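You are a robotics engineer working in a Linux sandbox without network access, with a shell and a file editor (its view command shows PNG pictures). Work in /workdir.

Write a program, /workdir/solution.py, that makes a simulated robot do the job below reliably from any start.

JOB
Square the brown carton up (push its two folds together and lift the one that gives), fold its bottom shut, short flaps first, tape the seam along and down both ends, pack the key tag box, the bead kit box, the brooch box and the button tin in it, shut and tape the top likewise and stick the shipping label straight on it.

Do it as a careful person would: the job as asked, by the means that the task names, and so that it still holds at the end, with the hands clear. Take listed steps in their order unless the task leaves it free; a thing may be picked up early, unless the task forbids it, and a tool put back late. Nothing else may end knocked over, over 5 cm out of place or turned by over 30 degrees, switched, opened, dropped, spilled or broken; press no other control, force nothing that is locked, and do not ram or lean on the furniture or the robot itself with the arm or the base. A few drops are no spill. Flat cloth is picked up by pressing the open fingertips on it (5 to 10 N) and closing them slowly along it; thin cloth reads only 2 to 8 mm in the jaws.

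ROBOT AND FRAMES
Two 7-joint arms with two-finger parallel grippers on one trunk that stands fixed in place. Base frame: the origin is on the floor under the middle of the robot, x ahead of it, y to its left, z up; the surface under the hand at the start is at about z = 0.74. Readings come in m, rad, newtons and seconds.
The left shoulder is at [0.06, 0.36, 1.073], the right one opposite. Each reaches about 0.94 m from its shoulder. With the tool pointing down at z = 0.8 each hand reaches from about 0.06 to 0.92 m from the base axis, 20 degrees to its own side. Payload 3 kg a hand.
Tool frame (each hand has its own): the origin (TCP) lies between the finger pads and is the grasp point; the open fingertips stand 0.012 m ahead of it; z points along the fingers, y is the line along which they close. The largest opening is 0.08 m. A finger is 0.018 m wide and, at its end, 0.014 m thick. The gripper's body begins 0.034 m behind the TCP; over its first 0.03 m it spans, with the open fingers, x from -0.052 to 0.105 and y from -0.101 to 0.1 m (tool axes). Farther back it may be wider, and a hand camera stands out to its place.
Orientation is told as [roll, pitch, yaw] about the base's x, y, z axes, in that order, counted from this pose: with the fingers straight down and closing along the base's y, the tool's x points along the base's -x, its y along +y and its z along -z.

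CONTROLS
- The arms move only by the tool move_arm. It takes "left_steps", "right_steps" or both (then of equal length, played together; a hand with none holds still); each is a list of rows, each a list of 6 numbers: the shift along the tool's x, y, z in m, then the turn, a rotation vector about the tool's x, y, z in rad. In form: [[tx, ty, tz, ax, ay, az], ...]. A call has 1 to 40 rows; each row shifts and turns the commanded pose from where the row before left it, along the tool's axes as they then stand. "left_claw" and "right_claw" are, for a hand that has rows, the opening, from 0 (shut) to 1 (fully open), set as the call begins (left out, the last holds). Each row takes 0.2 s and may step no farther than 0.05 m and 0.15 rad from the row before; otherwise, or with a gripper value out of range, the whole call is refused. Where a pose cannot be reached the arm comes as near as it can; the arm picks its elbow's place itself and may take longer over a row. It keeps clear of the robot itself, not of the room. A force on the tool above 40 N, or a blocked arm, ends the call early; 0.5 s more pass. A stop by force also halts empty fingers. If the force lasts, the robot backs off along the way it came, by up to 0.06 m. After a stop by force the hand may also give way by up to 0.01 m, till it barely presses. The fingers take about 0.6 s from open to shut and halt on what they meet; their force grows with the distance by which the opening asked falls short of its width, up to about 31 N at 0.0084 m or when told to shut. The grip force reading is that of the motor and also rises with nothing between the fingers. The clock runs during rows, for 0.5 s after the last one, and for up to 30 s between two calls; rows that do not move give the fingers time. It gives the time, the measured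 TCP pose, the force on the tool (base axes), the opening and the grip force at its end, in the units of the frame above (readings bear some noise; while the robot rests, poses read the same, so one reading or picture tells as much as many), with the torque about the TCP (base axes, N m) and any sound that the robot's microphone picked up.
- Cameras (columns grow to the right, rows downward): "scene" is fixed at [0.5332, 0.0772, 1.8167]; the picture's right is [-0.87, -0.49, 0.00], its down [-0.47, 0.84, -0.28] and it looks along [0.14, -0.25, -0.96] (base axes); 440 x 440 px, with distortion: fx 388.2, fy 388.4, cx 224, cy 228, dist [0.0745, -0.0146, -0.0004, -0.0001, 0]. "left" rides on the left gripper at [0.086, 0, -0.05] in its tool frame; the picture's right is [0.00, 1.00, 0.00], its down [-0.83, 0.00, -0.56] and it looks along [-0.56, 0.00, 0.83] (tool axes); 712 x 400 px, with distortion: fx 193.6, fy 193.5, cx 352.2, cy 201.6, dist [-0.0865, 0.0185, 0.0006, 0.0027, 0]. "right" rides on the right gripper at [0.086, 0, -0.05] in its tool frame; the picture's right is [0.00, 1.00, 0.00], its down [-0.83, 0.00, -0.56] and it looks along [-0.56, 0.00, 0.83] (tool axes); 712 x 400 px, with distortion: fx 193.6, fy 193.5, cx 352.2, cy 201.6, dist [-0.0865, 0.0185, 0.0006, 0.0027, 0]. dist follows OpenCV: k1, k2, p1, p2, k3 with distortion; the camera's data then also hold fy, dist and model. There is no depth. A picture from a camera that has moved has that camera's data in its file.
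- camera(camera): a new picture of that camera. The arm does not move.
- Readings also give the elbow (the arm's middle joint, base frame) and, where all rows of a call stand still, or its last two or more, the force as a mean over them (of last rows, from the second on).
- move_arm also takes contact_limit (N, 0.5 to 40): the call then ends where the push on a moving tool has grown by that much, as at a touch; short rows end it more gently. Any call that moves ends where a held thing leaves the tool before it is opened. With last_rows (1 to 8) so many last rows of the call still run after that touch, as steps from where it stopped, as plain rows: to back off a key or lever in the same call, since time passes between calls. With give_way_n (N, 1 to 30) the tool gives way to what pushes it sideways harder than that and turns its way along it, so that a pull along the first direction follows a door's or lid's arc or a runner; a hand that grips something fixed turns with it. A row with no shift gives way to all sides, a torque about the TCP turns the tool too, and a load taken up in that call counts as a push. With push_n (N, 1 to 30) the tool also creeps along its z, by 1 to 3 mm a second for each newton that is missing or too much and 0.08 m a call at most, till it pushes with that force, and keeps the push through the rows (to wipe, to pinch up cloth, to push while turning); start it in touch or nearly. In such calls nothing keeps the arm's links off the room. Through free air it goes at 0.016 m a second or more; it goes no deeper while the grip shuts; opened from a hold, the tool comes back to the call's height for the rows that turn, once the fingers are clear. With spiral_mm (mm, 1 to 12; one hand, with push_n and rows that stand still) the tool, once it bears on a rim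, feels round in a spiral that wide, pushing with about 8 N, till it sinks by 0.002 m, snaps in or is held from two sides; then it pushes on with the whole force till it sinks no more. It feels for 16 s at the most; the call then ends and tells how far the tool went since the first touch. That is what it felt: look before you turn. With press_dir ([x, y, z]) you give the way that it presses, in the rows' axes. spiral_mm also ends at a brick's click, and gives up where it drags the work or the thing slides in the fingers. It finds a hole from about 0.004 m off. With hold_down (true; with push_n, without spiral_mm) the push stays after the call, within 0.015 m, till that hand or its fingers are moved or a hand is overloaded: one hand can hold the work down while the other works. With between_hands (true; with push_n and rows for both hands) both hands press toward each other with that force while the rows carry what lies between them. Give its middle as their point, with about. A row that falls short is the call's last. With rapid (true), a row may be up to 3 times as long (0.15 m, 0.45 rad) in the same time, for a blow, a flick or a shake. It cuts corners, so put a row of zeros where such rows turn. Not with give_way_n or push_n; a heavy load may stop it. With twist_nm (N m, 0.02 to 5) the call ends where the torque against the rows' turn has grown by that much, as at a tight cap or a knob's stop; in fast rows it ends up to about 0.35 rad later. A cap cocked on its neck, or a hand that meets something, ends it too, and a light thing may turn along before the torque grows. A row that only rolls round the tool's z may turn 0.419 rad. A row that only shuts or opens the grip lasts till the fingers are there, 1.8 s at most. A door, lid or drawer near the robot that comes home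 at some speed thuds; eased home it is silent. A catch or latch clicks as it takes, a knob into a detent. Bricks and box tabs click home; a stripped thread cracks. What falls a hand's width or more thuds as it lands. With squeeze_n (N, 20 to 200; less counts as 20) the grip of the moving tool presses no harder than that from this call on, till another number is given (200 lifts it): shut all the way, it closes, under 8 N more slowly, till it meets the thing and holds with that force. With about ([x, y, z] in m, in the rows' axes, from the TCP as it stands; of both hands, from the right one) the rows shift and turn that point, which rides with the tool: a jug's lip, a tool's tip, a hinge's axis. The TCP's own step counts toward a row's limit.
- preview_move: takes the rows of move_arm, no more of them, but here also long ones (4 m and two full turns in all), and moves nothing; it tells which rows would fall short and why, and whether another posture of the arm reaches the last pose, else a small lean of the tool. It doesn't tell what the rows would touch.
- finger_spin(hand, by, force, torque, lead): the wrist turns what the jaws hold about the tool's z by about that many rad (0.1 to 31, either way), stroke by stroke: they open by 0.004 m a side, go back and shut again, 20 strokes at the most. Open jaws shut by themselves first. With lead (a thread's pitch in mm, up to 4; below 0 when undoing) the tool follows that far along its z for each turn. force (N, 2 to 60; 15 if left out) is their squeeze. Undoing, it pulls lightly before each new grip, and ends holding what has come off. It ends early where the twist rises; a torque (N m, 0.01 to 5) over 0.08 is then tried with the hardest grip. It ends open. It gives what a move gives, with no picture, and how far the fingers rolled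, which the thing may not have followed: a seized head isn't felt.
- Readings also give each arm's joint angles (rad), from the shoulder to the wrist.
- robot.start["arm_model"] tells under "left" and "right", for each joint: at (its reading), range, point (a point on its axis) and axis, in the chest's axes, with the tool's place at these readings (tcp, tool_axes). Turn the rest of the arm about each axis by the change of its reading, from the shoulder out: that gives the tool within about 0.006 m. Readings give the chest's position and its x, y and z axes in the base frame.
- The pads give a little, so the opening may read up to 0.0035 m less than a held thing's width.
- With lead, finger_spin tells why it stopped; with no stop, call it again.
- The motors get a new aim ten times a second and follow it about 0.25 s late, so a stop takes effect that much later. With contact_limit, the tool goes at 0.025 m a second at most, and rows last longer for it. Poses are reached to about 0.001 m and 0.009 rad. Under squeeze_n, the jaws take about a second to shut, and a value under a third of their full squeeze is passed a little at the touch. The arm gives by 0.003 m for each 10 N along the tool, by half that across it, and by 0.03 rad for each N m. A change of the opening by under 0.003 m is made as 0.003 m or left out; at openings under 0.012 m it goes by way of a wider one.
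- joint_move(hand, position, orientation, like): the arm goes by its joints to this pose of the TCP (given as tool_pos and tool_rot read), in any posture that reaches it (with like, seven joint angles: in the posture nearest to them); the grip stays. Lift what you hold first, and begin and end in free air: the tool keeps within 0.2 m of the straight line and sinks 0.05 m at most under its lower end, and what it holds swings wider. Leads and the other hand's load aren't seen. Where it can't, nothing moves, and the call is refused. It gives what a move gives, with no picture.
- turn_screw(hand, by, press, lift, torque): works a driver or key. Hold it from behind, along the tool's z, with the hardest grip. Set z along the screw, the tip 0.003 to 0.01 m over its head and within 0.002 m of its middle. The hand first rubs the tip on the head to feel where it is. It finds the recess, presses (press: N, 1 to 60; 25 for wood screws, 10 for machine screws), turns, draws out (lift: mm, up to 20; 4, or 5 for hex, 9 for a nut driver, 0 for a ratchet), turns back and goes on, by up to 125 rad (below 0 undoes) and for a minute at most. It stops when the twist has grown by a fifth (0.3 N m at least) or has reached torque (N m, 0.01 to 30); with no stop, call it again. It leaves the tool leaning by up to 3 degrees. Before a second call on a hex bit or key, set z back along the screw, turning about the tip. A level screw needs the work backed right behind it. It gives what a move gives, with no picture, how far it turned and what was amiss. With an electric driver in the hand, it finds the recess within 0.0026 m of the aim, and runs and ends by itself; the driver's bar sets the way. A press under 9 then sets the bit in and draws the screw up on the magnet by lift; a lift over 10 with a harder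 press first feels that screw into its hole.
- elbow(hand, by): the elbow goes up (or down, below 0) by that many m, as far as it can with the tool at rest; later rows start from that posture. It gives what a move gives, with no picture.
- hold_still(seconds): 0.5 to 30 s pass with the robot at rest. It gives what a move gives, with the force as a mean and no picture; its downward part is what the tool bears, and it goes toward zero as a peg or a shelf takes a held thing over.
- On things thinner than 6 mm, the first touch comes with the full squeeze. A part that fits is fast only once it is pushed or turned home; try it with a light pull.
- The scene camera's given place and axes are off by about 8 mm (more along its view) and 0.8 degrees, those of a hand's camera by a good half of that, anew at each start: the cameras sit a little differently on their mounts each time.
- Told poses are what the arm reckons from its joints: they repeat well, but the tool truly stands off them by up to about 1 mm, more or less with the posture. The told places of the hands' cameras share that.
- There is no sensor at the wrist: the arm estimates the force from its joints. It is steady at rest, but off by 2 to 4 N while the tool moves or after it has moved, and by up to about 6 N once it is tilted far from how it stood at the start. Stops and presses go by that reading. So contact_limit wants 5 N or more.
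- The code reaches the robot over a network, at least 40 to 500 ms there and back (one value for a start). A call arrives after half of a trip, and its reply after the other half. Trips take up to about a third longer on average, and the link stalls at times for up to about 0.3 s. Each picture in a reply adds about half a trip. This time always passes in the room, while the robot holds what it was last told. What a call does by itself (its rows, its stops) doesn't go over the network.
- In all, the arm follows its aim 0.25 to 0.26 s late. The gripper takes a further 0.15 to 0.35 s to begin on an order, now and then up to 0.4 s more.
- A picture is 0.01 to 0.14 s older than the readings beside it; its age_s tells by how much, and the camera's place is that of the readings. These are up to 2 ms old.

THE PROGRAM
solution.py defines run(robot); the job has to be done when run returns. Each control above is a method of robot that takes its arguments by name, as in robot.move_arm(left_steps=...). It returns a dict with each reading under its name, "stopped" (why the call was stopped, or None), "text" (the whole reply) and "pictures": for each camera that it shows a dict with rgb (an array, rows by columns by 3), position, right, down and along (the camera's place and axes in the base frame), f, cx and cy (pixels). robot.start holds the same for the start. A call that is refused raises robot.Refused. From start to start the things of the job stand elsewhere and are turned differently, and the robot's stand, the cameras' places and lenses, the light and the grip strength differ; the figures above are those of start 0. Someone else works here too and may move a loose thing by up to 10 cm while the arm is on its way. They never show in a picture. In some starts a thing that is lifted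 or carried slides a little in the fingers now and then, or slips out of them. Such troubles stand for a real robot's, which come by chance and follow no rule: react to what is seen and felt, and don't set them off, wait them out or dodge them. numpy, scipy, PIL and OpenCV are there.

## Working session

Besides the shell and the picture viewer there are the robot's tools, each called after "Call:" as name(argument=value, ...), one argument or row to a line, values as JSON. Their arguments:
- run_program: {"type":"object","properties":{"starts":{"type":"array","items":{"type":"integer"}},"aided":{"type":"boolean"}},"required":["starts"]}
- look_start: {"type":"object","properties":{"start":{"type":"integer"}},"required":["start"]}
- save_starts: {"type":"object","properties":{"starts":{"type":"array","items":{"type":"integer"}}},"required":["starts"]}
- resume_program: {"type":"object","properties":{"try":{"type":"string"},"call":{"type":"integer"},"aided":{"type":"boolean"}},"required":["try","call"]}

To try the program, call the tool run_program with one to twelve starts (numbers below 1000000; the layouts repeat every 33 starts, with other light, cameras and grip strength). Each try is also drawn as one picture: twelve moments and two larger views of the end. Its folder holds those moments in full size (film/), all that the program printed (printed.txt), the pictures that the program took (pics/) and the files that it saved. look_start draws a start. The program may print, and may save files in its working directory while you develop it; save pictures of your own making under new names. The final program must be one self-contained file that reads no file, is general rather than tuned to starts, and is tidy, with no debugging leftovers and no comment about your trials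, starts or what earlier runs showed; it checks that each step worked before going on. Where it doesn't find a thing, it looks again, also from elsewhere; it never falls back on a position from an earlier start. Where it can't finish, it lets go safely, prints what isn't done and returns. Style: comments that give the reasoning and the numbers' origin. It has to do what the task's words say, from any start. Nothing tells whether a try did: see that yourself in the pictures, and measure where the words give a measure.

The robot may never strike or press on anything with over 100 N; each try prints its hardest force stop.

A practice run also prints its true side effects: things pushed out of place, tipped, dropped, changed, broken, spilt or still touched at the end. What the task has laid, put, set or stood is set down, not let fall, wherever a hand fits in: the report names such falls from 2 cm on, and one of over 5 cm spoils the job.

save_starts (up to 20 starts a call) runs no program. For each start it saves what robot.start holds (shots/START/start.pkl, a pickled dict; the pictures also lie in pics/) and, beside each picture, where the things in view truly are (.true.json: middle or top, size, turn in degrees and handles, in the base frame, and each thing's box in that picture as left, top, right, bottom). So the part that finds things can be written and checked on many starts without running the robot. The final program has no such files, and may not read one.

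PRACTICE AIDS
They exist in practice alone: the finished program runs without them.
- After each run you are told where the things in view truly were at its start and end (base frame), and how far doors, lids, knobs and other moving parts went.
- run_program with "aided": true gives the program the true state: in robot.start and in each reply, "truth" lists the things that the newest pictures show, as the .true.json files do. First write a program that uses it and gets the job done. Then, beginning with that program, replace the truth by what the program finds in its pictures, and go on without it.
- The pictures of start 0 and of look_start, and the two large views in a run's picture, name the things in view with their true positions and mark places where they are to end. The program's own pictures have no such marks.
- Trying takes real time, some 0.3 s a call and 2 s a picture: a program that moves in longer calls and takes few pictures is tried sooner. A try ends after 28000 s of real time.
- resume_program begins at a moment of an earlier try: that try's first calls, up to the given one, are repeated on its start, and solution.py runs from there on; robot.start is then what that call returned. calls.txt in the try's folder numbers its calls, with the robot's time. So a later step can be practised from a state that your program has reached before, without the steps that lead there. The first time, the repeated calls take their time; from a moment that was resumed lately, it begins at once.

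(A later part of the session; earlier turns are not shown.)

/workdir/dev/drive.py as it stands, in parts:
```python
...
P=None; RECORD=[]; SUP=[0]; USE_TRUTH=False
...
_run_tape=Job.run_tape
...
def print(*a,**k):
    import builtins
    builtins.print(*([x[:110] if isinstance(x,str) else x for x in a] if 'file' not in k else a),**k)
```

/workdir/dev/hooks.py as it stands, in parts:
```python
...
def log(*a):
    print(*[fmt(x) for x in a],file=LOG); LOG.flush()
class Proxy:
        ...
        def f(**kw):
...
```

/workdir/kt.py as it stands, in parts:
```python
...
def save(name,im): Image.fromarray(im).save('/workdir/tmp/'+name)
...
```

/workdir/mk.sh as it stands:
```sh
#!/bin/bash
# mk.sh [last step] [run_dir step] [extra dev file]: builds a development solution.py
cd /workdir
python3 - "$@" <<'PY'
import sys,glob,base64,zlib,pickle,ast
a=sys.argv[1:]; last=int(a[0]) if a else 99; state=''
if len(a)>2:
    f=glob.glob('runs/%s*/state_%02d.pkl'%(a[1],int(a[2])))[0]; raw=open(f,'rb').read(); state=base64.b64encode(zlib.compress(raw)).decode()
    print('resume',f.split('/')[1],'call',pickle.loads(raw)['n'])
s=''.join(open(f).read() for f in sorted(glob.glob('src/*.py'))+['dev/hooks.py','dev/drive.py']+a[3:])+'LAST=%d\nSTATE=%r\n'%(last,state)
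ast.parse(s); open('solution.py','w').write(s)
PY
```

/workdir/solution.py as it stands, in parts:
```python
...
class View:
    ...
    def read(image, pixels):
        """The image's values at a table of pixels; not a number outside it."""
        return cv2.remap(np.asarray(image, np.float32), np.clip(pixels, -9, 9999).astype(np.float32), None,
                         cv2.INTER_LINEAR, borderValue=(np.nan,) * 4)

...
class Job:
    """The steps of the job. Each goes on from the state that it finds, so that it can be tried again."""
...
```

```bash
cd /workdir; cat > dev/dT.py <<'E'
Job.run_tape=lambda self:(log('  INHAND before'),_run_tape(self),log('  INHAND after'))
E
./mk.sh 9 "" ; python3 - <<'E'
import glob,ast
s=''.join(open(f).read() for f in sorted(glob.glob('src/*.py'))+['dev/hooks.py','dev/drive.py','dev/dT.py'])+'LAST=9\nSTATE=""\n'
ast.parse(s); open('solution.py','w').write(s)
E
tail -4 solution.py
```

```text
    builtins.print(*([x[:110] if isinstance(x,str) else x for x in a] if 'file' not in k else a),**k)
Job.run_tape=lambda self:(log('  INHAND before'),_run_tape(self),log('  INHAND after'))
LAST=9
STATE=""
```

Call:
run_program(
  starts=[112,108],
)

```text
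start 112: the program ran to its end; ended at 1545 s after 707 calls; force stops 0; side effects: none; picture: runs/141_start112/film.png
truly, at the start (base frame, m): brown carton middle [0.625, -0.175, 0.742], turned -90.0 degrees; key tag box middle [0.713, 0.14, 0.754], turned -6.0 degrees; brown carton inside top [0.58, -0.175, 0.818], turned -90.0 degrees; bead kit box middle [0.518, -0.006, 0.757], turned 67.0 degrees; brooch box middle [0.457, 0.146, 0.756], turned 78.0 degrees; button tin middle [0.597, 0.182, 0.754], turned 148.0 degrees; shipping label middle [0.76, 0.04, 0.815], turned -90.0 degrees; brown carton back bottom flap middle [0.536, -0.325, 0.751], turned to 0.0 degrees (shut 90.0, open 0.0); brown carton front bottom flap middle [0.536, -0.175, 0.742], turned to 0.0 degrees (shut 90.0, open 0.0); brown carton back wall middle [0.625, -0.325, 0.751], turned to 178.0 degrees (shut 90.0, open 0.0); brown carton left bottom flap middle [0.54, -0.14, 0.748], turned to 0.0 degrees (shut 90.0, open 0.0); brown carton left wall middle [0.625, -0.14, 0.748], turned to 2.0 degrees (shut 90.0, open 0.0); brown carton back top flap middle [0.714, -0.325, 0.751], turned to 0.0 degrees (shut 90.0, open 0.0); brown carton front top flap middle [0.714, -0.175, 0.742], turned to 0.0 degrees (shut 90.0, open 0.0); brown carton left top flap middle [0.71, -0.14, 0.748], turned to 0.0 degrees (shut 90.0, open 0.0); red tape gun middle [0.639, -0.556, 0.769], turned 10.0 degrees
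truly, at the end (base frame, m): brown carton middle [0.614, -0.062, 0.792], turned -54.0 degrees; shipping label middle [0.76, 0.04, 0.815], turned -90.0 degrees; brown carton right top flap middle [0.595, -0.168, 0.839], turned to 90.0 degrees (shut 90.0, open 0.0); brown carton back top flap middle [0.521, -0.132, 0.843], turned to 90.3 degrees (shut 90.0, open 0.0); brown carton right wall middle [0.617, -0.199, 0.792], turned to 88.9 degrees (shut 90.0, open 0.0); brown carton front top flap middle [0.583, -0.084, 0.843], turned to 90.3 degrees (shut 90.0, open 0.0); brown carton back wall middle [0.49, -0.154, 0.792], turned to 91.1 degrees (shut 90.0, open 0.0); brown carton left top flap middle [0.51, -0.048, 0.839], turned to 90.0 degrees (shut 90.0, open 0.0); brown carton left wall middle [0.487, -0.017, 0.792], turned to 88.9 degrees (shut 90.0, open 0.0); red tape gun middle [0.641, -0.555, 0.769], turned 11.0 degrees
truly, parts that move: brown carton back bottom flap turns from 90 (shut) to 0 (open) degrees: 0 at the start, -0.8 to 90.3 on the way, 90 at the end; brown carton front bottom flap turns from 90 (shut) to 0 (open) degrees: 0 at the start, 0 to 90.4 on the way, 90 at the end; brown carton back wall turns from 90 (shut) to 0 (open) degrees: 178 at the start, 45 to 178 on the way, 91.1 at the end; brown carton left bottom flap turns from 90 (shut) to 0 (open) degrees: 0 at the start, 0 to 152.6 on the way, 89.7 at the end; brown carton left wall turns from 90 (shut) to 0 (open) degrees: 2 at the start, 2 to 135 on the way, 88.9 at the end; brown carton back top flap turns from 90 (shut) to 0 (open) degrees: 0 at the start, -0.9 to 90.3 on the way, 90.3 at the end; brown carton front top flap turns from 90 (shut) to 0 (open) degrees: 0 at the start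, -125.9 to 90.3 on the way, 90.3 at the end; brown carton left top flap turns from 90 (shut) to 0 (open) degrees: 0 at the start, 0 to 151.5 on the way, 90 at the end

start 108: the program ran to its end; ended at 1692 s after 741 calls; force stops 0; side effects: none; picture: runs/141_start108/film.png
truly, at the start (base frame, m): brown carton middle [0.622, -0.173, 0.742], turned 17.0 degrees; key tag box middle [0.607, 0.346, 0.754], turned -96.0 degrees; brown carton inside top [0.635, -0.215, 0.818], turned 17.0 degrees; bead kit box middle [0.54, 0.166, 0.757], turned 138.0 degrees; brooch box middle [0.694, 0.132, 0.756], turned 110.0 degrees; button tin middle [0.498, -0.017, 0.754], turned 19.0 degrees; shipping label middle [0.781, 0.131, 0.815], turned -94.0 degrees; brown carton left wall middle [0.589, -0.183, 0.748], turned to 2.0 degrees (shut 90.0, open 0.0); brown carton left bottom flap middle [0.613, -0.264, 0.748], turned to 0.0 degrees (shut 90.0, open 0.0); brown carton left top flap middle [0.564, -0.101, 0.748], turned to 0.0 degrees (shut 90.0, open 0.0); brown carton front bottom flap middle [0.648, -0.258, 0.742], turned to 0.0 degrees (shut 90.0, open 0.0); brown carton front top flap middle [0.597, -0.088, 0.742], turned to 0.0 degrees (shut 90.0, open 0.0); label feeder middle [0.807, 0.129, 0.777], turned -94.0 degrees; red tape gun middle [0.641, -0.468, 0.769], turned 16.0 degrees; brown carton back wall middle [0.766, -0.13, 0.751], turned to 178.0 degrees (shut 90.0, open 0.0); brown carton back bottom flap middle [0.791, -0.215, 0.751], turned to 0.0 degrees (shut 90.0, open 0.0)
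truly, at the end (base frame, m): brown carton middle [0.642, -0.055, 0.792], turned -53.0 degrees; shipping label middle [0.781, 0.131, 0.815], turned -94.0 degrees; brown carton right top flap middle [0.624, -0.16, 0.839], turned to 90.0 degrees (shut 90.0, open 0.0); brown carton back top flap middle [0.549, -0.124, 0.843], turned to 90.2 degrees (shut 90.0, open 0.0); brown carton right wall middle [0.647, -0.19, 0.792], turned to 89.8 degrees (shut 90.0, open 0.0); brown carton front top flap middle [0.611, -0.077, 0.843], turned to 90.3 degrees (shut 90.0, open 0.0); brown carton back wall middle [0.518, -0.146, 0.792], turned to 90.2 degrees (shut 90.0, open 0.0); brown carton left top flap middle [0.536, -0.041, 0.839], turned to 90.0 degrees (shut 90.0, open 0.0); red tape gun middle [0.641, -0.467, 0.769], turned 17.0 degrees; brown carton left wall middle [0.513, -0.011, 0.792], turned to 89.8 degrees (shut 90.0, open 0.0)
truly, parts that move: brown carton left wall turns from 90 (shut) to 0 (open) degrees: 2 at the start, 2 to 135 on the way, 89.8 at the end; brown carton left bottom flap turns from 90 (shut) to 0 (open) degrees: 0 at the start, -0.3 to 154 on the way, 89.7 at the end; brown carton left top flap turns from 90 (shut) to 0 (open) degrees: 0 at the start, 0 to 144.4 on the way, 90 at the end; brown carton front bottom flap turns from 90 (shut) to 0 (open) degrees: 0 at the start, 0 to 90.4 on the way, 90 at the end; brown carton front top flap turns from 90 (shut) to 0 (open) degrees: 0 at the start, -126.6 to 90.3 on the way, 90.3 at the end; brown carton back wall turns from 90 (shut) to 0 (open) degrees: 178 at the start, 45 to 178 on the way, 90.2 at the end; brown carton back bottom flap turns from 90 (shut) to 0 (open) degrees: 0 at the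 start, -0.4 to 90.4 on the way, 90 at the end; brown carton back top flap turns from 90 (shut) to 0 (open) degrees: 0 at the start, -1.3 to 90.3 on the way, 90.2 at the end
Trouble in making room: the bead kit box is not in the hand
```

```bash
cd /workdir; for r in 141_start112 141_start108; do echo == $r; awk '/INHAND.*before/{p=1} p{print} /INHAND.*after/{p=0}' runs/$r/log.txt | sed 's/ q\[[^]]*\]//; s/ w0.0[0-9]*//; s/ t[0-9]* / /' | cut -c1-150; grep STEP runs/$r/log.txt; done; ls *.md *.txt 2>/dev/null
```

```text
== 141_start112
  INHAND before
#205  R [0.745 -0.351 0.941] F[-0.9 -1.4 -4.1] 
#206  R [0.745 -0.351 0.941] F[-1 -1.5 -4.5] 
#207  R [0.743 -0.348 0.94] F[-0.5 -1.9 -4.7] 
#208  R [0.74 -0.345 0.94] F[-1.8 -1.4 -4.4] 
#209  R [0.739 -0.344 0.941] F[1 -5.5 -3.9] 
#210  R [0.738 -0.344 0.94] F[2.7 -7.5 -2.8] 
#211  R [0.738 -0.343 0.987] F[3.4 -7.6 -4.8] >> heard: rip, rip
#212  R [0.656 -0.242 1.111] F[-0.2 -1.6 -4.4] 
#213  R [0.656 -0.242 1.111] F[-1.3 -1.6 -3.5] 
#214  R [0.656 -0.242 1.108] F[-1.1 -0.8 -3.4] 
#215  R [0.655 -0.242 1.106] F[-0.7 -0.7 2.2] >> heard: rip
#216  R [0.656 -0.242 1.106] F[-0.8 -0.9 4.8] 
#217  R [0.582 -0.154 1.106] F[0.1 -2 4.6] >> heard: rip, rip
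#218  R [0.629 -0.21 1.199] F[0.1 -1.4 -3.8] >> heard: snap
  INHAND after
  INHAND before
#292  R [0.735 -0.352 0.941] F[-2.3 -3.1 -3.4] 
#293  R [0.735 -0.352 0.94] F[-2.2 -2.9 -4] 
#294  R [0.733 -0.349 0.941] F[-1.5 -2.5 -4.8] 
#295  R [0.731 -0.345 0.941] F[-2.7 -1.9 -5.3] 
#296  R [0.729 -0.345 0.941] F[0 -4.6 -5.2] 
#297  R [0.728 -0.345 0.941] F[3 -8.5 -3.2] 
#298  R [0.728 -0.343 0.988] F[1.1 -6 -4.8] >> heard: rip, rip
#299  R [0.65 -0.241 1.111] F[-1.2 -1.8 -4.8] 
#300  R [0.65 -0.241 1.111] F[-2 -1.8 -5.1] 
#301  R [0.649 -0.24 1.109] F[-1.5 -1.8 -5.3] 
#302  R [0.649 -0.24 1.106] F[-1.9 -2.2 -3.4] >> heard: rip
#303  R [0.65 -0.242 1.105] F[-1.8 -2.5 3.5] 
#304  R [0.579 -0.151 1.105] F[-1.3 -2.7 4.8] >> heard: rip, rip
#305  R [0.624 -0.209 1.2] F[-1.3 -0.9 -4.2] >> heard: snap
  INHAND after
  INHAND before
#595  R [0.728 -0.355 0.868] F[-2.4 -2.1 -4.2] 
#596  R [0.728 -0.355 0.868] F[-2.5 -2.3 -4.1] 
#597  R [0.726 -0.351 0.867] F[-2.5 -2.6 -4.2] 
#598  R [0.723 -0.348 0.868] F[-2.5 -3.1 -4.4] 
#599  R [0.722 -0.347 0.868] F[0.3 -6.9 -4.6] >> heard: rip, snap, rip
#600  R [0.722 -0.346 0.914] F[1 -4.5 -5.1] >> heard: snap, rip, rip
#601  R [0.647 -0.24 1.04] F[-1.4 -1 -4.5] 
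#602  R [0.646 -0.241 1.039] F[-1.3 -1.1 -4.4] 
#603  R [0.646 -0.24 1.036] F[-1.4 -1.5 -3.7] 
#604  R [0.646 -0.24 1.033] F[-1.6 -1.7 -5.1] 
#605  R [0.646 -0.24 1.031] F[-0.5 -1.6 -1] 
#606  R [0.646 -0.24 1.03] F[-0.2 -2.4 3.6] >> heard: rip
#607  R [0.579 -0.147 1.03] F[0.4 -3.4 5.2] >> heard: rip, rip, rip
#608  R [0.622 -0.207 1.127] F[-1.7 -1.4 -5.4] >> heard: snap
  INHAND after
  INHAND before
#681  R [0.728 -0.358 0.868] F[0.1 -2.3 -4.6] 
#682  R [0.728 -0.357 0.868] F[0.3 -2.3 -4.6] 
#683  R [0.726 -0.354 0.868] F[0 -3 -5.1] 
#684  R [0.724 -0.351 0.868] F[-0.6 -1.5 -5.4] 
#685  R [0.723 -0.35 0.869] F[3 -6.8 -4.8] >> heard: rip, snap, rip
#686  R [0.722 -0.35 0.915] F[1 -6.1 -5.5] >> heard: snap, rip, rip
#687  R [0.647 -0.242 1.039] F[-0.2 -0.6 -3.5] 
#688  R [0.648 -0.242 1.039] F[-0.3 -0.6 -3.6] 
#689  R [0.648 -0.242 1.036] F[-0.2 -0.5 -3] 
#690  R [0.648 -0.242 1.033] F[-1.1 -1.5 -3.5] 
#691  R [0.647 -0.243 1.031] F[0 -2.9 2.4] >> heard: rip
#692  R [0.647 -0.243 1.031] F[0.2 -3.1 4.8] 
#693  R [0.579 -0.149 1.031] F[-0.8 -2.2 4.6] >> heard: rip, rip
#694  R [0.622 -0.209 1.128] F[-2.7 -0.3 -4.9] >> heard: snap
  INHAND after
STEP 0 looking at the table call 0 t0 site [0.62 -0.11]
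STEP 1 making room call 19 t31 site [0.62 -0.11]
STEP 2 squaring the carton up call 71 t135 site [0.55 -0.11]
STEP 3 standing it bottom up call 98 t199 site [0.55 -0.11]
STEP 4 folding the bottom call 114 t240 site [0.55 -0.11]
STEP 5 taping the bottom call 176 t382 site [0.55 -0.11]
STEP 6 turning it over call 319 t680 site [0.55 -0.11]
STEP 7 packing call 364 t788 site [0.55 -0.11]
STEP 8 folding the top call 502 t1080 site [0.55 -0.11]
STEP 9 taping the top call 566 t1230 site [0.55 -0.11]
== 141_start108
  INHAND before
#250  R [0.756 -0.349 0.94] F[-1.2 -0.5 -3.6] 
#251  R [0.756 -0.349 0.94] F[-1.2 -0.5 -3.6] 
#252  R [0.753 -0.346 0.941] F[-0.1 -0.6 -4] 
#253  R [0.751 -0.343 0.941] F[0 -0.7 -4] 
#254  R [0.749 -0.341 0.941] F[1.4 -2.7 -4.5] 
#255  R [0.748 -0.34 0.941] F[4 -6 -3.9] >> heard: rip
#256  R [0.748 -0.339 0.988] F[2.5 -5.3 -4.9] >> heard: rip
#257  R [0.673 -0.237 1.112] F[0.1 -0.8 -3.9] 
#258  R [0.673 -0.236 1.112] F[0.1 -0.6 -3.8] 
#259  R [0.673 -0.236 1.109] F[-0.4 -0.7 -3.5] 
#260  R [0.673 -0.236 1.106] F[-0.3 -0.6 -3.3] 
#261  R [0.673 -0.236 1.104] F[0.4 -1.1 2.1] >> heard: rip
#262  R [0.672 -0.236 1.104] F[0.7 -1 3.5] 
#263  R [0.603 -0.143 1.103] F[1.2 -2 4.9] >> heard: rip, rip
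#264  R [0.648 -0.204 1.2] F[-0.4 -0.1 -4.1] >> heard: snap
  INHAND after
  INHAND before
#336  R [0.766 -0.345 0.941] F[0.1 -0.9 -2] 
#337  R [0.766 -0.345 0.941] F[-0.1 -1 -2.4] 
#338  R [0.763 -0.342 0.941] F[-0.2 -0.9 -2.2] 
#339  R [0.76 -0.339 0.941] F[0.2 -1.6 -2.3] 
#340  R [0.758 -0.336 0.941] F[0.9 -2.8 -2.3] 
#341  R [0.757 -0.335 0.941] F[2.9 -5.5 -2.7] 
#342  R [0.757 -0.335 0.941] F[4.7 -7.4 -2] 
#343  R [0.757 -0.333 0.988] F[2.8 -5.1 -5.6] >> heard: rip, rip
#344  R [0.682 -0.233 1.112] F[0 0.2 -4.1] 
#345  R [0.682 -0.232 1.112] F[0 0 -3.9] 
#346  R [0.682 -0.232 1.109] F[-0.3 0.1 -4] 
#347  R [0.681 -0.233 1.106] F[-0.2 -0.2 -3.8] 
#348  R [0.682 -0.233 1.104] F[0.1 -0.8 -0.1] >> heard: rip
#349  R [0.682 -0.233 1.103] F[0.4 -1.1 4.6] 
#350  R [0.612 -0.14 1.103] F[0 -1.8 3.6] >> heard: rip, rip
#351  R [0.656 -0.201 1.2] F[-1 -0.8 -3.1] >> heard: snap
  INHAND after
  INHAND before
#630  R [0.76 -0.348 0.868] F[-0.1 -1.6 -4.2] 
#631  R [0.76 -0.348 0.868] F[0 -1.5 -4.3] 
#632  R [0.758 -0.345 0.868] F[0.3 -1.9 -5] 
#633  R [0.756 -0.341 0.868] F[0.8 -1.6 -4] 
#634  R [0.753 -0.338 0.868] F[0.4 -1.2 -4.3] 
#635  R [0.752 -0.337 0.868] F[2.9 -3.6 -4.5] >> heard: rip, snap, rip
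#636  R [0.752 -0.337 0.914] F[2 -4.6 -5.1] >> heard: snap, rip, rip
#637  R [0.678 -0.234 1.038] F[-0.5 -0.6 -4.9] 
#638  R [0.678 -0.234 1.038] F[-0.1 -0.5 -4.7] 
#639  R [0.678 -0.234 1.035] F[-0.3 0.1 -4.4] 
#640  R [0.678 -0.234 1.033] F[-0.5 0.3 -4] 
#641  R [0.678 -0.233 1.03] F[-0.4 0 -1.5] 
#642  R [0.678 -0.234 1.03] F[0.4 -0.8 2.7] >> heard: rip
#643  R [0.609 -0.14 1.029] F[-0.2 -0.8 4.4] >> heard: rip, rip
#644  R [0.653 -0.201 1.127] F[0.2 0.6 -4.2] >> heard: snap
  INHAND after
  INHAND before
#715  R [0.762 -0.347 0.866] F[-0.2 -0.2 -3.7] 
#716  R [0.762 -0.347 0.866] F[-0.2 -0.1 -3.4] 
#717  R [0.76 -0.344 0.867] F[-0.4 -1.2 -3.8] 
#718  R [0.758 -0.341 0.867] F[-0.2 -0.8 -4.1] 
#719  R [0.756 -0.339 0.867] F[1.1 -2.3 -4] >> heard: rip
#720  R [0.756 -0.338 0.913] F[0.6 -3.2 -5.3] >> heard: snap, rip
#721  R [0.679 -0.234 1.038] F[-1.2 -0.7 -5.2] 
#722  R [0.679 -0.234 1.038] F[-1.3 -0.6 -5.4] 
#723  R [0.679 -0.233 1.035] F[-1.3 -0.4 -4.9] 
#724  R [0.679 -0.233 1.032] F[-1.4 -0.1 -4.7] 
#725  R [0.679 -0.234 1.03] F[-0.9 -0.5 -0.9] >> heard: rip
#726  R [0.678 -0.234 1.03] F[-0.9 -0.1 2] 
#727  R [0.61 -0.141 1.03] F[0 -1.1 5.2] >> heard: rip, rip
#728  R [0.654 -0.202 1.126] F[-0.8 0.1 -5.6] >> heard: snap
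  INHAND after
STEP 0 looking at the table call 0 t0 site [0.62 -0.11]
STEP 1 making room call 19 t34 site [0.62 -0.11]
STEP 2 squaring the carton up call 122 t258 site [0.58 -0.1]
STEP 3 standing it bottom up call 148 t322 site [0.58 -0.1]
STEP 4 folding the bottom call 161 t361 site [0.58 -0.1]
STEP 5 taping the bottom call 221 t510 site [0.58 -0.1]
STEP 6 turning it over call 365 t829 site [0.58 -0.1]
STEP 7 packing call 411 t941 site [0.58 -0.1]
STEP 8 folding the top call 538 t1228 site [0.58 -0.1]
STEP 9 taping the top call 600 t1385 site [0.58 -0.1]
```

```bash
cd /workdir; grep -n -A12 "^def view_pose" src/c_poses.py; grep -n "view_pose" src/*.py | cut -c1-170; python3 - <<'E'
import glob
from PIL import Image
o=Image.new('RGB',(1600,400)); key=lambda f:int(f.split('/')[-1].split('_')[0])
for i,r in enumerate(['141_start112','141_start108']):
    L=sorted(glob.glob('runs/%s/pics/*_left.png'%r),key=key); P=sorted(glob.glob('runs/%s/pics/*_right.png'%r),key=key)
    o.paste(Image.open(L[-1]).rotate(180).crop((340,150,440,250)).resize((400,400),Image.LANCZOS),(800*i,0))
    o.paste(Image.open(P[-1]).rotate(180).crop((315,235,435,355)).point(lambda v:min(255,int(v*1.6))).resize((400,400),Image.LANCZOS),(800*i+400,0))
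o.save('tmp/o.png')
E
```

```text
234:def view_pose(target, azimuth, distance=0.42, lean=20):
235-    """A hand whose camera looks at the target from that far, toward `azimuth`. The target is 12 degrees over
236-    the picture's middle, where the fingers don't hide it."""
237-    ahead = vec(cosd(azimuth), sind(azimuth), 0)
238-    eye = target - distance * (ahead * sind(lean + 22) - UP * cosd(lean + 22))
239-    return placed(eye, leaning(-lean, -ahead[:2]), (0.086, 0, -0.05))
240-
241-
242-def hand_points(opening):
243-    """Points on the outside of fingers, body, camera and wrist, in the tool's frame."""
244-    fingers = [(x, side * (opening / 2 + y), z) for x in (-0.01, 0.01) for side in (-1, 1)
245-               for y, z in ((0, 0.012), (0.014, 0.012), (0.02, -0.01), (0.026, -0.03))]
246-    body = [(x, y, z) for x, z in ((-0.032, -0.034), (0.032, -0.034), (-0.032, -0.1), (0.032, -0.1))
src/c_poses.py:234:def view_pose(target, azimuth, distance=0.42, lean=20):
src/e_job.py:83:        watching = shifted(view_pose(vec(*self.site, ON_FLAPS), 55 * OUTWARD[hand]), (-0.08, -0.28 * OUTWARD[hand], 0))
src/e_job.py:91:            found = find(self.look({hand: view_pose(near[:3, 3], azimuths[HANDS.index(hand)], away) for hand in hands}))
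src/e_job.py:101:            found = find([self.look({hand: view_pose(vec(*place, TABLE + 0.04), azimuth * OUTWARD[hand], away)})[0]
src/e_job.py:184:                views += self.look({hand: view_pose(vec(x, -0.15 - y * OUTWARD[hand], TABLE),
src/e_job.py:844:        views = self.look({'left': view_pose(self.box[:3, 3], -55, 0.3, 0)}) + [self.picture('right')]
```

View /workdir/tmp/o.png

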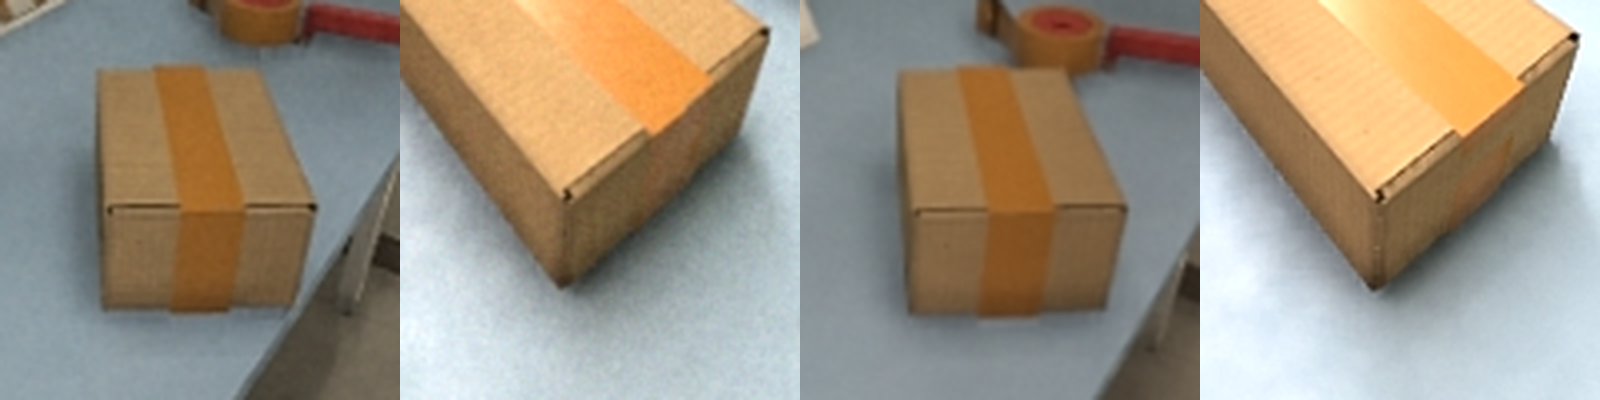

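```bash
cd /workdir; cat src/*.py > solution.py; grep -l "does not feel" runs/*/log.txt | while read f; do grep -H "FAILED taping.*does not feel\|FAILED taping.*does not take" $f | cut -c1-140; done; grep -H "does not take" runs/*/log.txt | cut -c1-120; ls old; for v in old/src_*; do echo $v $(grep -c "'rip')" $v/e_job.py); done
```

```text
k1.py
k10.py
k2.py
k3.py
k4.py
k5.py
k6.py
k7.py
k8.py
k9.py
lay.py
mont.py
sol_130.py
src_107
src_111
src_117
src_118
src_120
src_128
src_132
src_133
src_136
src_137
src_138
src_140
t1.py
t2.py
t3.py
v1
old/src_107 0
old/src_111 0
old/src_117 0
old/src_118 0
old/src_120 0
old/src_128 0
old/src_132 0
old/src_133 1
old/src_136 1
old/src_137 1
old/src_138 1
old/src_140 1
```

```bash
cd /workdir; cat > tmp/wall.py <<'E'
# per logged tape run: push on the wall before and after the rise, and the sounds
import glob,re,numpy as np,sys
pat=re.compile(r'#(\d+) t\d+ +R \[([^\]]*)\] F\[([^\]]*)\].*?(?:>> (.*))?$')
al=np.array([np.cos(np.radians(-53)),np.sin(np.radians(-53)),0])
for f in sorted(glob.glob('runs/1[0-4][0-9]_*/log.txt')):
    if len(sys.argv)>1 and not any(a in f for a in sys.argv[1:]): continue
    for blk in re.findall(r'INHAND[^\n]*before[^\n]*\n(.*?)(?:INHAND|FAILED)',open(f).read(),re.S):
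        rows=[pat.match(l) for l in blk.split('\n')]; rows=[(np.array(m[2].split(),float),np.array(m[3].split(),float),m[4] or '') for m in rows if m]
        if len(rows)<4: continue
        z0=rows[1][0][2]; k=[i for i,r in enumerate(rows) if r[0][2]>z0+0.03]
        if not k: print(f[5:-8],'no rise',len(rows)); continue
        k=k[0]; free=rows[1][1]
        print(f[5:-8],'top' if z0<0.9 else 'bot','gone %.0f'%(-1000*(rows[k-1][0]-rows[1][0])@al),'F %.1f -> %.1f'%((rows[k-1][1]-free)@al,(rows[k][1]-free)@al),'|',' / '.join(r[2][7:] for r in rows[2:k] if r[2]),'|',rows[k][2][7:40],'|',rows[k+1][2][7:30] if len(rows)>k+1 else '')
E
python3 tmp/wall.py 129_ 130_ 133_ | awk '{printf "%s\n",$0}' | sort -k2,2 -k6,6n | cut -c1-100
```

```text
129_start14 bot gone 11 F 6.5 -> 2.8 | rip | rip | 
130_start32 bot gone 9 F 6.6 -> 5.9 |  | rip, rip | 
133_start27 bot gone 13 F 6.6 -> 6.1 |  | rip, rip | 
130_start26 bot gone 13 F 6.7 -> 4.4 |  | rip, rip | 
133_start28 bot gone 11 F 6.7 -> 5.8 |  | rip, rip | 
133_start28 bot gone 14 F 6.8 -> 5.7 |  | rip, rip | 
133_start31 bot gone 12 F 6.8 -> 6.5 |  | rip, rip | 
133_start30 bot gone 11 F 7.0 -> 5.6 |  | rip, rip | 
130_start25 bot gone 11 F 7.1 -> 7.4 |  | rip, rip | 
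130_start29 bot gone 8 F 7.1 -> 4.3 |  | rip, rip | 
130_start32 bot gone 10 F 7.1 -> 6.0 |  | rip, rip | 
129_start16 bot gone 11 F 7.2 -> 5.2 |  | rip, rip | 
129_start5 bot gone 13 F 7.2 -> 7.0 |  | rip, rip | 
129_start8 bot gone 13 F 7.2 -> 4.7 |  | rip, rip | 
133_start19 bot gone 8 F 7.2 -> 4.4 |  | rip, rip | 
133_start21 bot gone 14 F 7.2 -> 6.7 |  | rip, rip | 
130_start26 bot gone 13 F 7.3 -> 4.1 |  | rip, rip | 
130_start4 bot gone 13 F 7.3 -> 5.0 |  | rip, rip | 
133_start30 bot gone 11 F 7.3 -> 5.3 |  | rip, rip | 
129_start17 bot gone 11 F 7.4 -> 6.3 |  | rip, rip | 
130_start31 bot gone 14 F 7.4 -> 8.3 |  | rip, rip | 
133_start27 bot gone 11 F 7.4 -> 6.5 |  | rip, rip | 
130_start13 bot gone 11 F 7.6 -> 4.9 |  | rip, rip | 
130_start20 bot gone 15 F 7.6 -> 5.9 | rip | rip | 
130_start29 bot gone 11 F 7.7 -> 5.2 |  | rip, rip | rip
133_start31 bot gone 14 F 7.7 -> 8.3 | rip | rip | 
129_start16 bot gone 12 F 8.0 -> 5.6 |  | rip, rip | 
130_start13 bot gone 12 F 8.0 -> 5.4 |  | rip, rip | 
130_start31 bot gone 13 F 8.0 -> 7.2 |  | rip, rip | 
129_start15 bot gone 11 F 8.2 -> 6.1 |  | rip, rip | 
133_start23 bot gone 11 F 8.2 -> 8.3 |  | rip, rip | 
130_start25 bot gone 13 F 8.3 -> 4.9 |  | rip, rip | 
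133_start23 bot gone 11 F 8.3 -> 6.3 |  | rip, rip | 
129_start17 bot gone 12 F 8.4 -> 4.9 |  | rip, rip | 
130_start20 bot gone 14 F 8.4 -> 6.1 |  | rip, rip | 
130_start4 bot gone 13 F 8.4 -> 6.8 |  | rip, rip | 
133_start19 bot gone 8 F 8.4 -> 4.6 |  | rip, rip | 
129_start14 bot gone 13 F 8.7 -> 3.6 |  | rip, rip | 
129_start5 bot gone 18 F 8.9 -> 4.4 |  | rip, rip | 
129_start15 bot gone 15 F 9.1 -> 7.6 | rip | rip | 
129_start8 bot gone 12 F 9.5 -> 7.0 |  | rip, rip | 
133_start21 no rise 9
133_start28 no rise 11
129_start15 top gone 12 F 6.5 -> 5.8 | rip | snap, rip, rip | 
130_start25 top gone 11 F 6.5 -> 5.8 | rip | snap, rip, rip | 
130_start32 top gone 22 F 6.5 -> 3.7 | rip / snap, rip | snap, rip, rip | 
133_start19 top gone 9 F 6.6 -> 5.5 | rip | snap, rip, rip | 
129_start5 top gone 15 F 6.7 -> 5.9 | rip, snap, rip | snap, rip, rip | 
130_start29 top gone 12 F 6.7 -> 6.4 | rip | snap, rip, rip | 
130_start29 top gone 9 F 6.7 -> 5.7 | rip | snap, rip, rip | 
130_start31 top gone 13 F 6.7 -> 5.3 | rip, snap, rip | snap, rip, rip | 
133_start23 top gone 12 F 6.7 -> 4.9 | rip | snap, rip, rip | 
130_start13 top gone 13 F 6.9 -> 3.6 | rip / snap, rip | snap, rip, rip | 
129_start14 top gone 13 F 7.0 -> 5.6 | rip | snap, rip, rip | 
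133_start27 top gone 13 F 7.0 -> 7.0 | rip | snap, rip, rip | 
130_start26 top gone 14 F 7.1 -> 5.9 | rip, snap, rip | snap, rip, rip | 
133_start28 top gone 13 F 7.1 -> 6.2 | rip / snap, rip | snap, rip, rip | 
129_start5 top gone 13 F 7.3 -> 5.0 | rip / snap, rip | snap, rip, rip | 
130_start32 top gone 12 F 7.3 -> 4.8 | rip | snap, rip, rip | 
133_start30 top gone 16 F 7.3 -> 6.6 | rip / snap, rip | snap, rip, rip | 
130_start31 top gone 14 F 7.4 -> 6.0 | rip, snap, rip | snap, rip, rip | 
129_start8 top gone 13 F 7.5 -> 3.1 | rip | snap, rip, rip | 
130_start20 top gone 13 F 7.5 -> 5.6 | rip | snap, rip, rip | 
130_start25 top gone 12 F 7.5 -> 5.5 | rip / snap, rip | snap, rip, rip | 
133_start30 top gone 11 F 7.6 -> 6.8 | rip | snap, rip, rip | 
133_start31 top gone 12 F 7.6 -> 7.4 | rip | rip | 
129_start16 top gone 11 F 7.7 -> 5.7 | rip | snap, rip, rip | 
133_start27 top gone 12 F 7.7 -> 6.9 | rip | snap, rip, rip | 
129_start16 top gone 10 F 7.8 -> 7.1 | rip / snap, rip | snap, rip, rip | 
129_start17 top gone 11 F 7.8 -> 4.7 | rip | snap, rip, rip | 
129_start17 top gone 13 F 7.8 -> 5.1 | rip | snap, rip, rip | 
130_start26 top gone 13 F 7.8 -> 7.2 | rip | snap, rip, rip | 
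129_start15 top gone 11 F 7.9 -> 6.9 | rip | snap, rip, rip | 
129_start8 top gone 13 F 8.0 -> 5.1 | rip / snap, rip | snap, rip, rip | 
130_start4 top gone 11 F 8.1 -> 5.6 | rip | snap, rip, rip | 
129_start14 top gone 11 F 8.2 -> 6.2 | rip | snap, rip, rip | 
133_start19 top gone 11 F 8.2 -> 8.4 | rip | snap, rip, rip | 
130_start13 top gone 13 F 8.3 -> 7.0 | rip | snap, rip, rip | 
133_start28 top gone 13 F 8.3 -> 5.7 | rip | rip | 
130_start4 top gone 13 F 8.4 -> 4.3 | rip | snap, rip, rip | 
133_start23 top gone 8 F 8.4 -> 7.1 | rip | snap, rip, rip | 
130_start20 top gone 16 F 8.6 -> 6.7 | rip, snap, rip | snap, rip, rip | 
133_start31 top gone 13 F 8.8 -> 8.3 | rip, snap, rip | snap, rip, rip | 
```

```bash
cd /workdir; for r in 133_start21 133_start28; do echo == $r; python3 - $r <<'E'
import re,sys
t=open('runs/%s/log.txt'%sys.argv[1]).read()
for m in re.finditer(r'INHAND[^\n]*before[^\n]*\n(.*?)(INHAND|FAILED[^\n]*)',t,re.S):
    if m[2].startswith('FAILED'): print(re.sub(r' q\[[^\]]*\]','',m[0])[:1700]); print()
E
done; python3 tmp/wall.py 141_
```

```text
== 133_start21
INHAND#364 before [1.8 -0.6 -1.4] tilt 90 told 89.7
#365 t797  R [0.812 -0.353 0.952] F[8.4 -6.6 18.7] w0.0242 
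#366 t798  R [0.812 -0.353 0.952] F[8.5 -6.2 18.5] w0.0242 
#367 t799  R [0.81 -0.351 0.953] F[11.1 -6.5 23] w0.0242 
#368 t800  R [0.806 -0.346 0.95] F[7.3 -5.4 17] w0.0240 
#369 t802  R [0.803 -0.342 0.949] F[6.6 -5.3 14.2] w0.0238 
#370 t803  R [0.801 -0.339 0.948] F[5.6 -3.8 10.7] w0.0238 
#371 t804  R [0.798 -0.335 0.948] F[5.2 -4.1 10.6] w0.0238 
#372 t805  R [0.795 -0.331 0.947] F[5.5 -4.7 11.7] w0.0237 
#373 t806  R [0.793 -0.33 0.947] F[7.2 -3.4 13.8] w0.0237 
FAILED taping the bottom Trouble('the right hand feels nothing where the carton should be') feel:1233 < run_tape:1796 < run_tape:2178 < tape:1752 < watched:2199

== 133_start28
INHAND#590 before [1 -0.1 -0.7] tilt 90 told 90.3
#591 t1308  R [0.8 -0.356 0.867] F[-1.7 0.9 -5.1] w0.0219 
#592 t1309  R [0.8 -0.356 0.868] F[-1.5 1.2 -5.2] w0.0219 
#593 t1310  R [0.798 -0.353 0.867] F[-1.5 1.4 -5.2] w0.0219 
#594 t1311  R [0.796 -0.349 0.867] F[-1.2 1.1 -5.1] w0.0219 
#595 t1312  R [0.793 -0.347 0.868] F[-0.5 -0.3 -5] w0.0219 
#596 t1314  R [0.792 -0.346 0.868] F[1.3 -3.3 -4.8] w0.0219 >> heard: rip
#597 t1315  R [0.79 -0.343 0.868] F[0.9 -2.6 -4.5] w0.0219 
#598 t1316  R [0.789 -0.341 0.867] F[0.9 -2 -4.2] w0.0219 
#599 t1318  R [0.788 -0.338 0.868] F[1.1 -2.1 -4.1] w0.0219 
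#600 t1319  R [0.786 -0.337 0.867] F[1 -2.3 -4] w0.0219 
#601 t1320  R [0.784 -0.335 0.867] F[1 -1.8 -4.4] w0.0219 
FAILED taping the top Trouble('the right hand feels nothing where the carton should be') feel:1233 < run_tape:1796 < run_tape:2178 < tape:1752 < watched:2199

141_start108 bot gone 12 F 7.5 -> 6.1 | rip | rip | 
141_start108 bot gone 13 F 8.0 -> 5.0 |  | rip, rip | 
141_start108 top gone 14 F 3.4 -> 3.7 | rip, snap, rip | snap, rip, rip | 
141_start108 top gone 10 F 2.5 -> 3.0 | rip | snap, rip | 
141_start112 bot gone 10 F 7.0 -> 7.5 |  | rip, rip | 
141_start112 bot gone 10 F 7.6 -> 4.5 |  | rip, rip | 
141_start112 top gone 10 F 5.4 -> 3.9 | rip, snap, rip | snap, rip, rip | 
141_start112 top gone 9 F 5.2 -> 3.5 | rip, snap, rip | snap, rip, rip | 
```

```bash
cd /workdir; python3 - <<'E'
import re,glob
for f in sorted(glob.glob('runs/133_*/log.txt')+glob.glob('runs/141_*/log.txt')+glob.glob('runs/130_*/log.txt')):
    L=open(f).read().split('\n'); out=[]
    for i,l in enumerate(L):
        if 'INHAND' in l and 'before' in l:
            ls=[x for x in L[max(0,i-25):i] if re.match(r'#\d+ t\d+ +L \[',x)]
            if len(ls)<2: continue
            m=[re.match(r'#(\d+) t\d+ +L \[([^\]]*)\] F\[([^\]]*)\]',x) for x in ls[-2:]]
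            out.append('#%s z%s dF%.0f'%(m[1][1],m[1][2].split()[2],float(m[1][3].split()[2])-float(m[0][3].split()[2])))
    if out: print(f[5:-8],' | '.join(out))
E
grep -n "^#57[0-9]\|^#58[0-9]\|^#60[2-9]\|^#61[0-9]\|SEE#5[6-9]\|SEE#6[01]" runs/133_start28/log.txt | sed 's/ q\[[^]]*\]//g' | cut -c1-170
```

```text
130_start13 #195 z0.933 dF16 | #282 z0.933 dF13 | #673 z0.86 dF13 | #813 z0.859 dF15
130_start20 #215 z0.934 dF14 | #307 z0.934 dF15 | #604 z0.86 dF14 | #694 z0.86 dF13
130_start25 #198 z0.934 dF15 | #288 z0.933 dF15 | #603 z0.861 dF13 | #691 z0.859 dF9
130_start26 #201 z0.934 dF15 | #286 z0.933 dF12 | #567 z0.861 dF14 | #710 z0.859 dF11
130_start29 #195 z0.934 dF16 | #292 z0.933 dF10 | #580 z0.86 dF14 | #669 z0.86 dF14
130_start31 #226 z0.935 dF16 | #318 z0.935 dF17 | #606 z0.86 dF18 | #695 z0.861 dF18
130_start32 #194 z0.934 dF16 | #283 z0.933 dF14 | #567 z0.861 dF13 | #656 z0.859 dF12
130_start4 #206 z0.934 dF15 | #298 z0.933 dF14 | #682 z0.86 dF13 | #774 z0.859 dF13
133_start19 #279 z0.934 dF13 | #364 z0.933 dF14 | #768 z0.86 dF12 | #1131 z0.859 dF10
133_start21 #265 z0.934 dF18 | #354 z0.934 dF16
133_start23 #181 z0.934 dF14 | #270 z0.933 dF13 | #562 z0.86 dF13 | #651 z0.859 dF14
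133_start27 #268 z0.933 dF14 | #485 z0.933 dF15 | #910 z0.859 dF15 | #999 z0.859 dF13
133_start28 #213 z0.934 dF14 | #300 z0.933 dF15 | #581 z0.861 dF12 | #624 z0.86 dF14 | #709 z0.859 dF12
133_start30 #209 z0.934 dF14 | #298 z0.933 dF14 | #592 z0.86 dF14 | #681 z0.859 dF13
133_start31 #203 z0.935 dF20 | #294 z0.935 dF16 | #584 z0.861 dF17 | #675 z0.861 dF18
141_start108 #240 z0.934 dF15 | #326 z0.933 dF14 | #620 z0.86 dF13 | #705 z0.86 dF9
141_start112 #195 z0.934 dF16 | #282 z0.934 dF16 | #585 z0.86 dF14 | #671 z0.86 dF13
64:  SEE#60 good bead kit box at [0.637 0.109 -98.703] e -1.3 0.1 -0.7 s0.98
559:  SEE#561 box at [0.641 -0.117 -96.388] skew -2 flaps [83 84 46 39] e -1.0 -2.0 -1.1 s0.69 true z0.792 [89 92 45 37] walls [90 90 90]
571:#570 t1260  L [0.535 0.003 0.892] F[0.5 1.1 0.5] w0.0597 R [0.701 -0.22 0.906] F[1.1 -0.5 0.2] w0.0599 
572:#571 t1264  R [0.616 -0.293 1.106] F[0.9 0.2 0.3] w0.0599 
573:#572 t1266  L [0.515 0.04 1.106] F[-0.1 -1.1 -0.2] w0.0597 
574:#573 t1267  L [0.515 0.04 1.107] F[0 -0.8 -0.2] w0.0797 R [0.616 -0.292 1.107] F[0.5 0.1 0.3] w0.0799 
575:  SEE#575 box at [0.62 -0.108 -53.981] skew -2 flaps [86 86 44 38] e -0.3 -1.5 -0.9 s0.61 true z0.792 [89 92 45 37] walls [90 90 90]
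576:#576 t1268  R [0.616 -0.292 1.107] F[0.5 0.2 0.2] w0.0799 
577:#577 t1274 joint_move R [0.715 -0.613 1.1] F[-0.4 -0.4 1.2] w0.0799 
578:#578 t1275  L [0.516 0.04 1.107] F[1.4 0.1 1.3] w0.0797 
579:#579 t1279 joint_move L [0.567 -0.034 1.1] F[-1.1 -0.3 0.4] w0.0797 
580:#580 t1281  L [0.566 -0.034 0.931] F[-1.2 -0.8 1.5] w0.0797 
581:#581 t1284  L [0.567 -0.034 0.861] F[-0.3 0.7 13] w0.0799 
582:#582 t1286  R [0.715 -0.614 1.1] F[-0.4 0.7 -0.5] w0.0799 
583:#583 t1288  R [0.788 -0.651 0.94] F[-0.6 -0.6 -1.7] w0.0799 
584:  SEE#584 gun at [0.814 -0.618 31.864] e -0.9 -1.0 0.9 s0.85
585:#585 t1291  R [0.765 -0.668 0.821] F[-0.6 -0.5 0] w0.0799 
586:#586 t1293  R [0.789 -0.654 0.77] F[-0.5 -0.2 2.1] w0.0799 
587:#587 t1294  R [0.789 -0.653 0.77] F[-0.7 -0.5 2.5] w0.0219 
588:#588 t1296  R [0.789 -0.654 0.799] F[-0.7 0.1 -4.7] w0.0219 
589:#589 t1305  R [0.817 -0.379 1.05] F[-1 1.4 -5] w0.0219 
604:#603 t1322  R [0.784 -0.335 0.946] F[-0.8 2.1 -4.6] w0.0219 >> heard: snap, rip
605:#604 t1330  R [0.787 -0.653 1.038] F[-0.3 0.2 -4.8] w0.0219 >> heard: snap
606:#605 t1333  R [0.788 -0.653 0.783] F[-0.1 0.2 -3.8] w0.0219 
607:#606 t1336  R [0.788 -0.653 0.77] F[-0.6 0.2 -1.7] w0.0219 >> stopped in row 7 (right hand): the force on the tool changed by as much as was asked; the commanded pose
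608:#607 t1337  R [0.788 -0.653 0.77] F[-2 0.3 4.4] w0.0359 
609:#608 t1340  R [0.787 -0.651 0.919] F[-0.8 -0.7 0] w0.0500 
610:#609 t1340  L [0.568 -0.034 0.864] F[0.9 0 9.5] w0.0799 
611:#610 t1343  L [0.554 -0.016 0.941] F[0.9 0.4 0.4] w0.0797 
612:#611 t1344  R [0.787 -0.651 0.919] F[-1.2 -0.8 0.2] w0.0640 
613:#612 t1347  R [0.775 -0.659 1.005] F[-0.1 0.2 -1.2] w0.0640 
614:#613 t1349  L [0.555 -0.018 1.096] F[1.1 -1 0.6] w0.0797 
615:#614 t1355 joint_move L [0.515 0.042 1.106] F[1.3 -0.6 -0.1] w0.0797 
616:#615 t1356  R [0.709 -0.624 1.098] F[-0.5 -0.3 -1.3] w0.0640 
617:#616 t1363 joint_move R [0.614 -0.292 1.107] F[0.3 -0.4 -1.1] w0.0640 
618:#617 t1364  L [0.515 0.042 1.106] F[0.5 -0.2 0.7] w0.0797 R [0.614 -0.291 1.107] F[0.4 -0.6 -1.1] w0.0799 
619:  SEE#619 box at [0.612 -0.096 -54.651] skew -2 flaps [85 88 51 39] e -0.0 -1.4 -1.1 s0.61 true z0.792 [89 92 51 38] walls [90 90 90]
```

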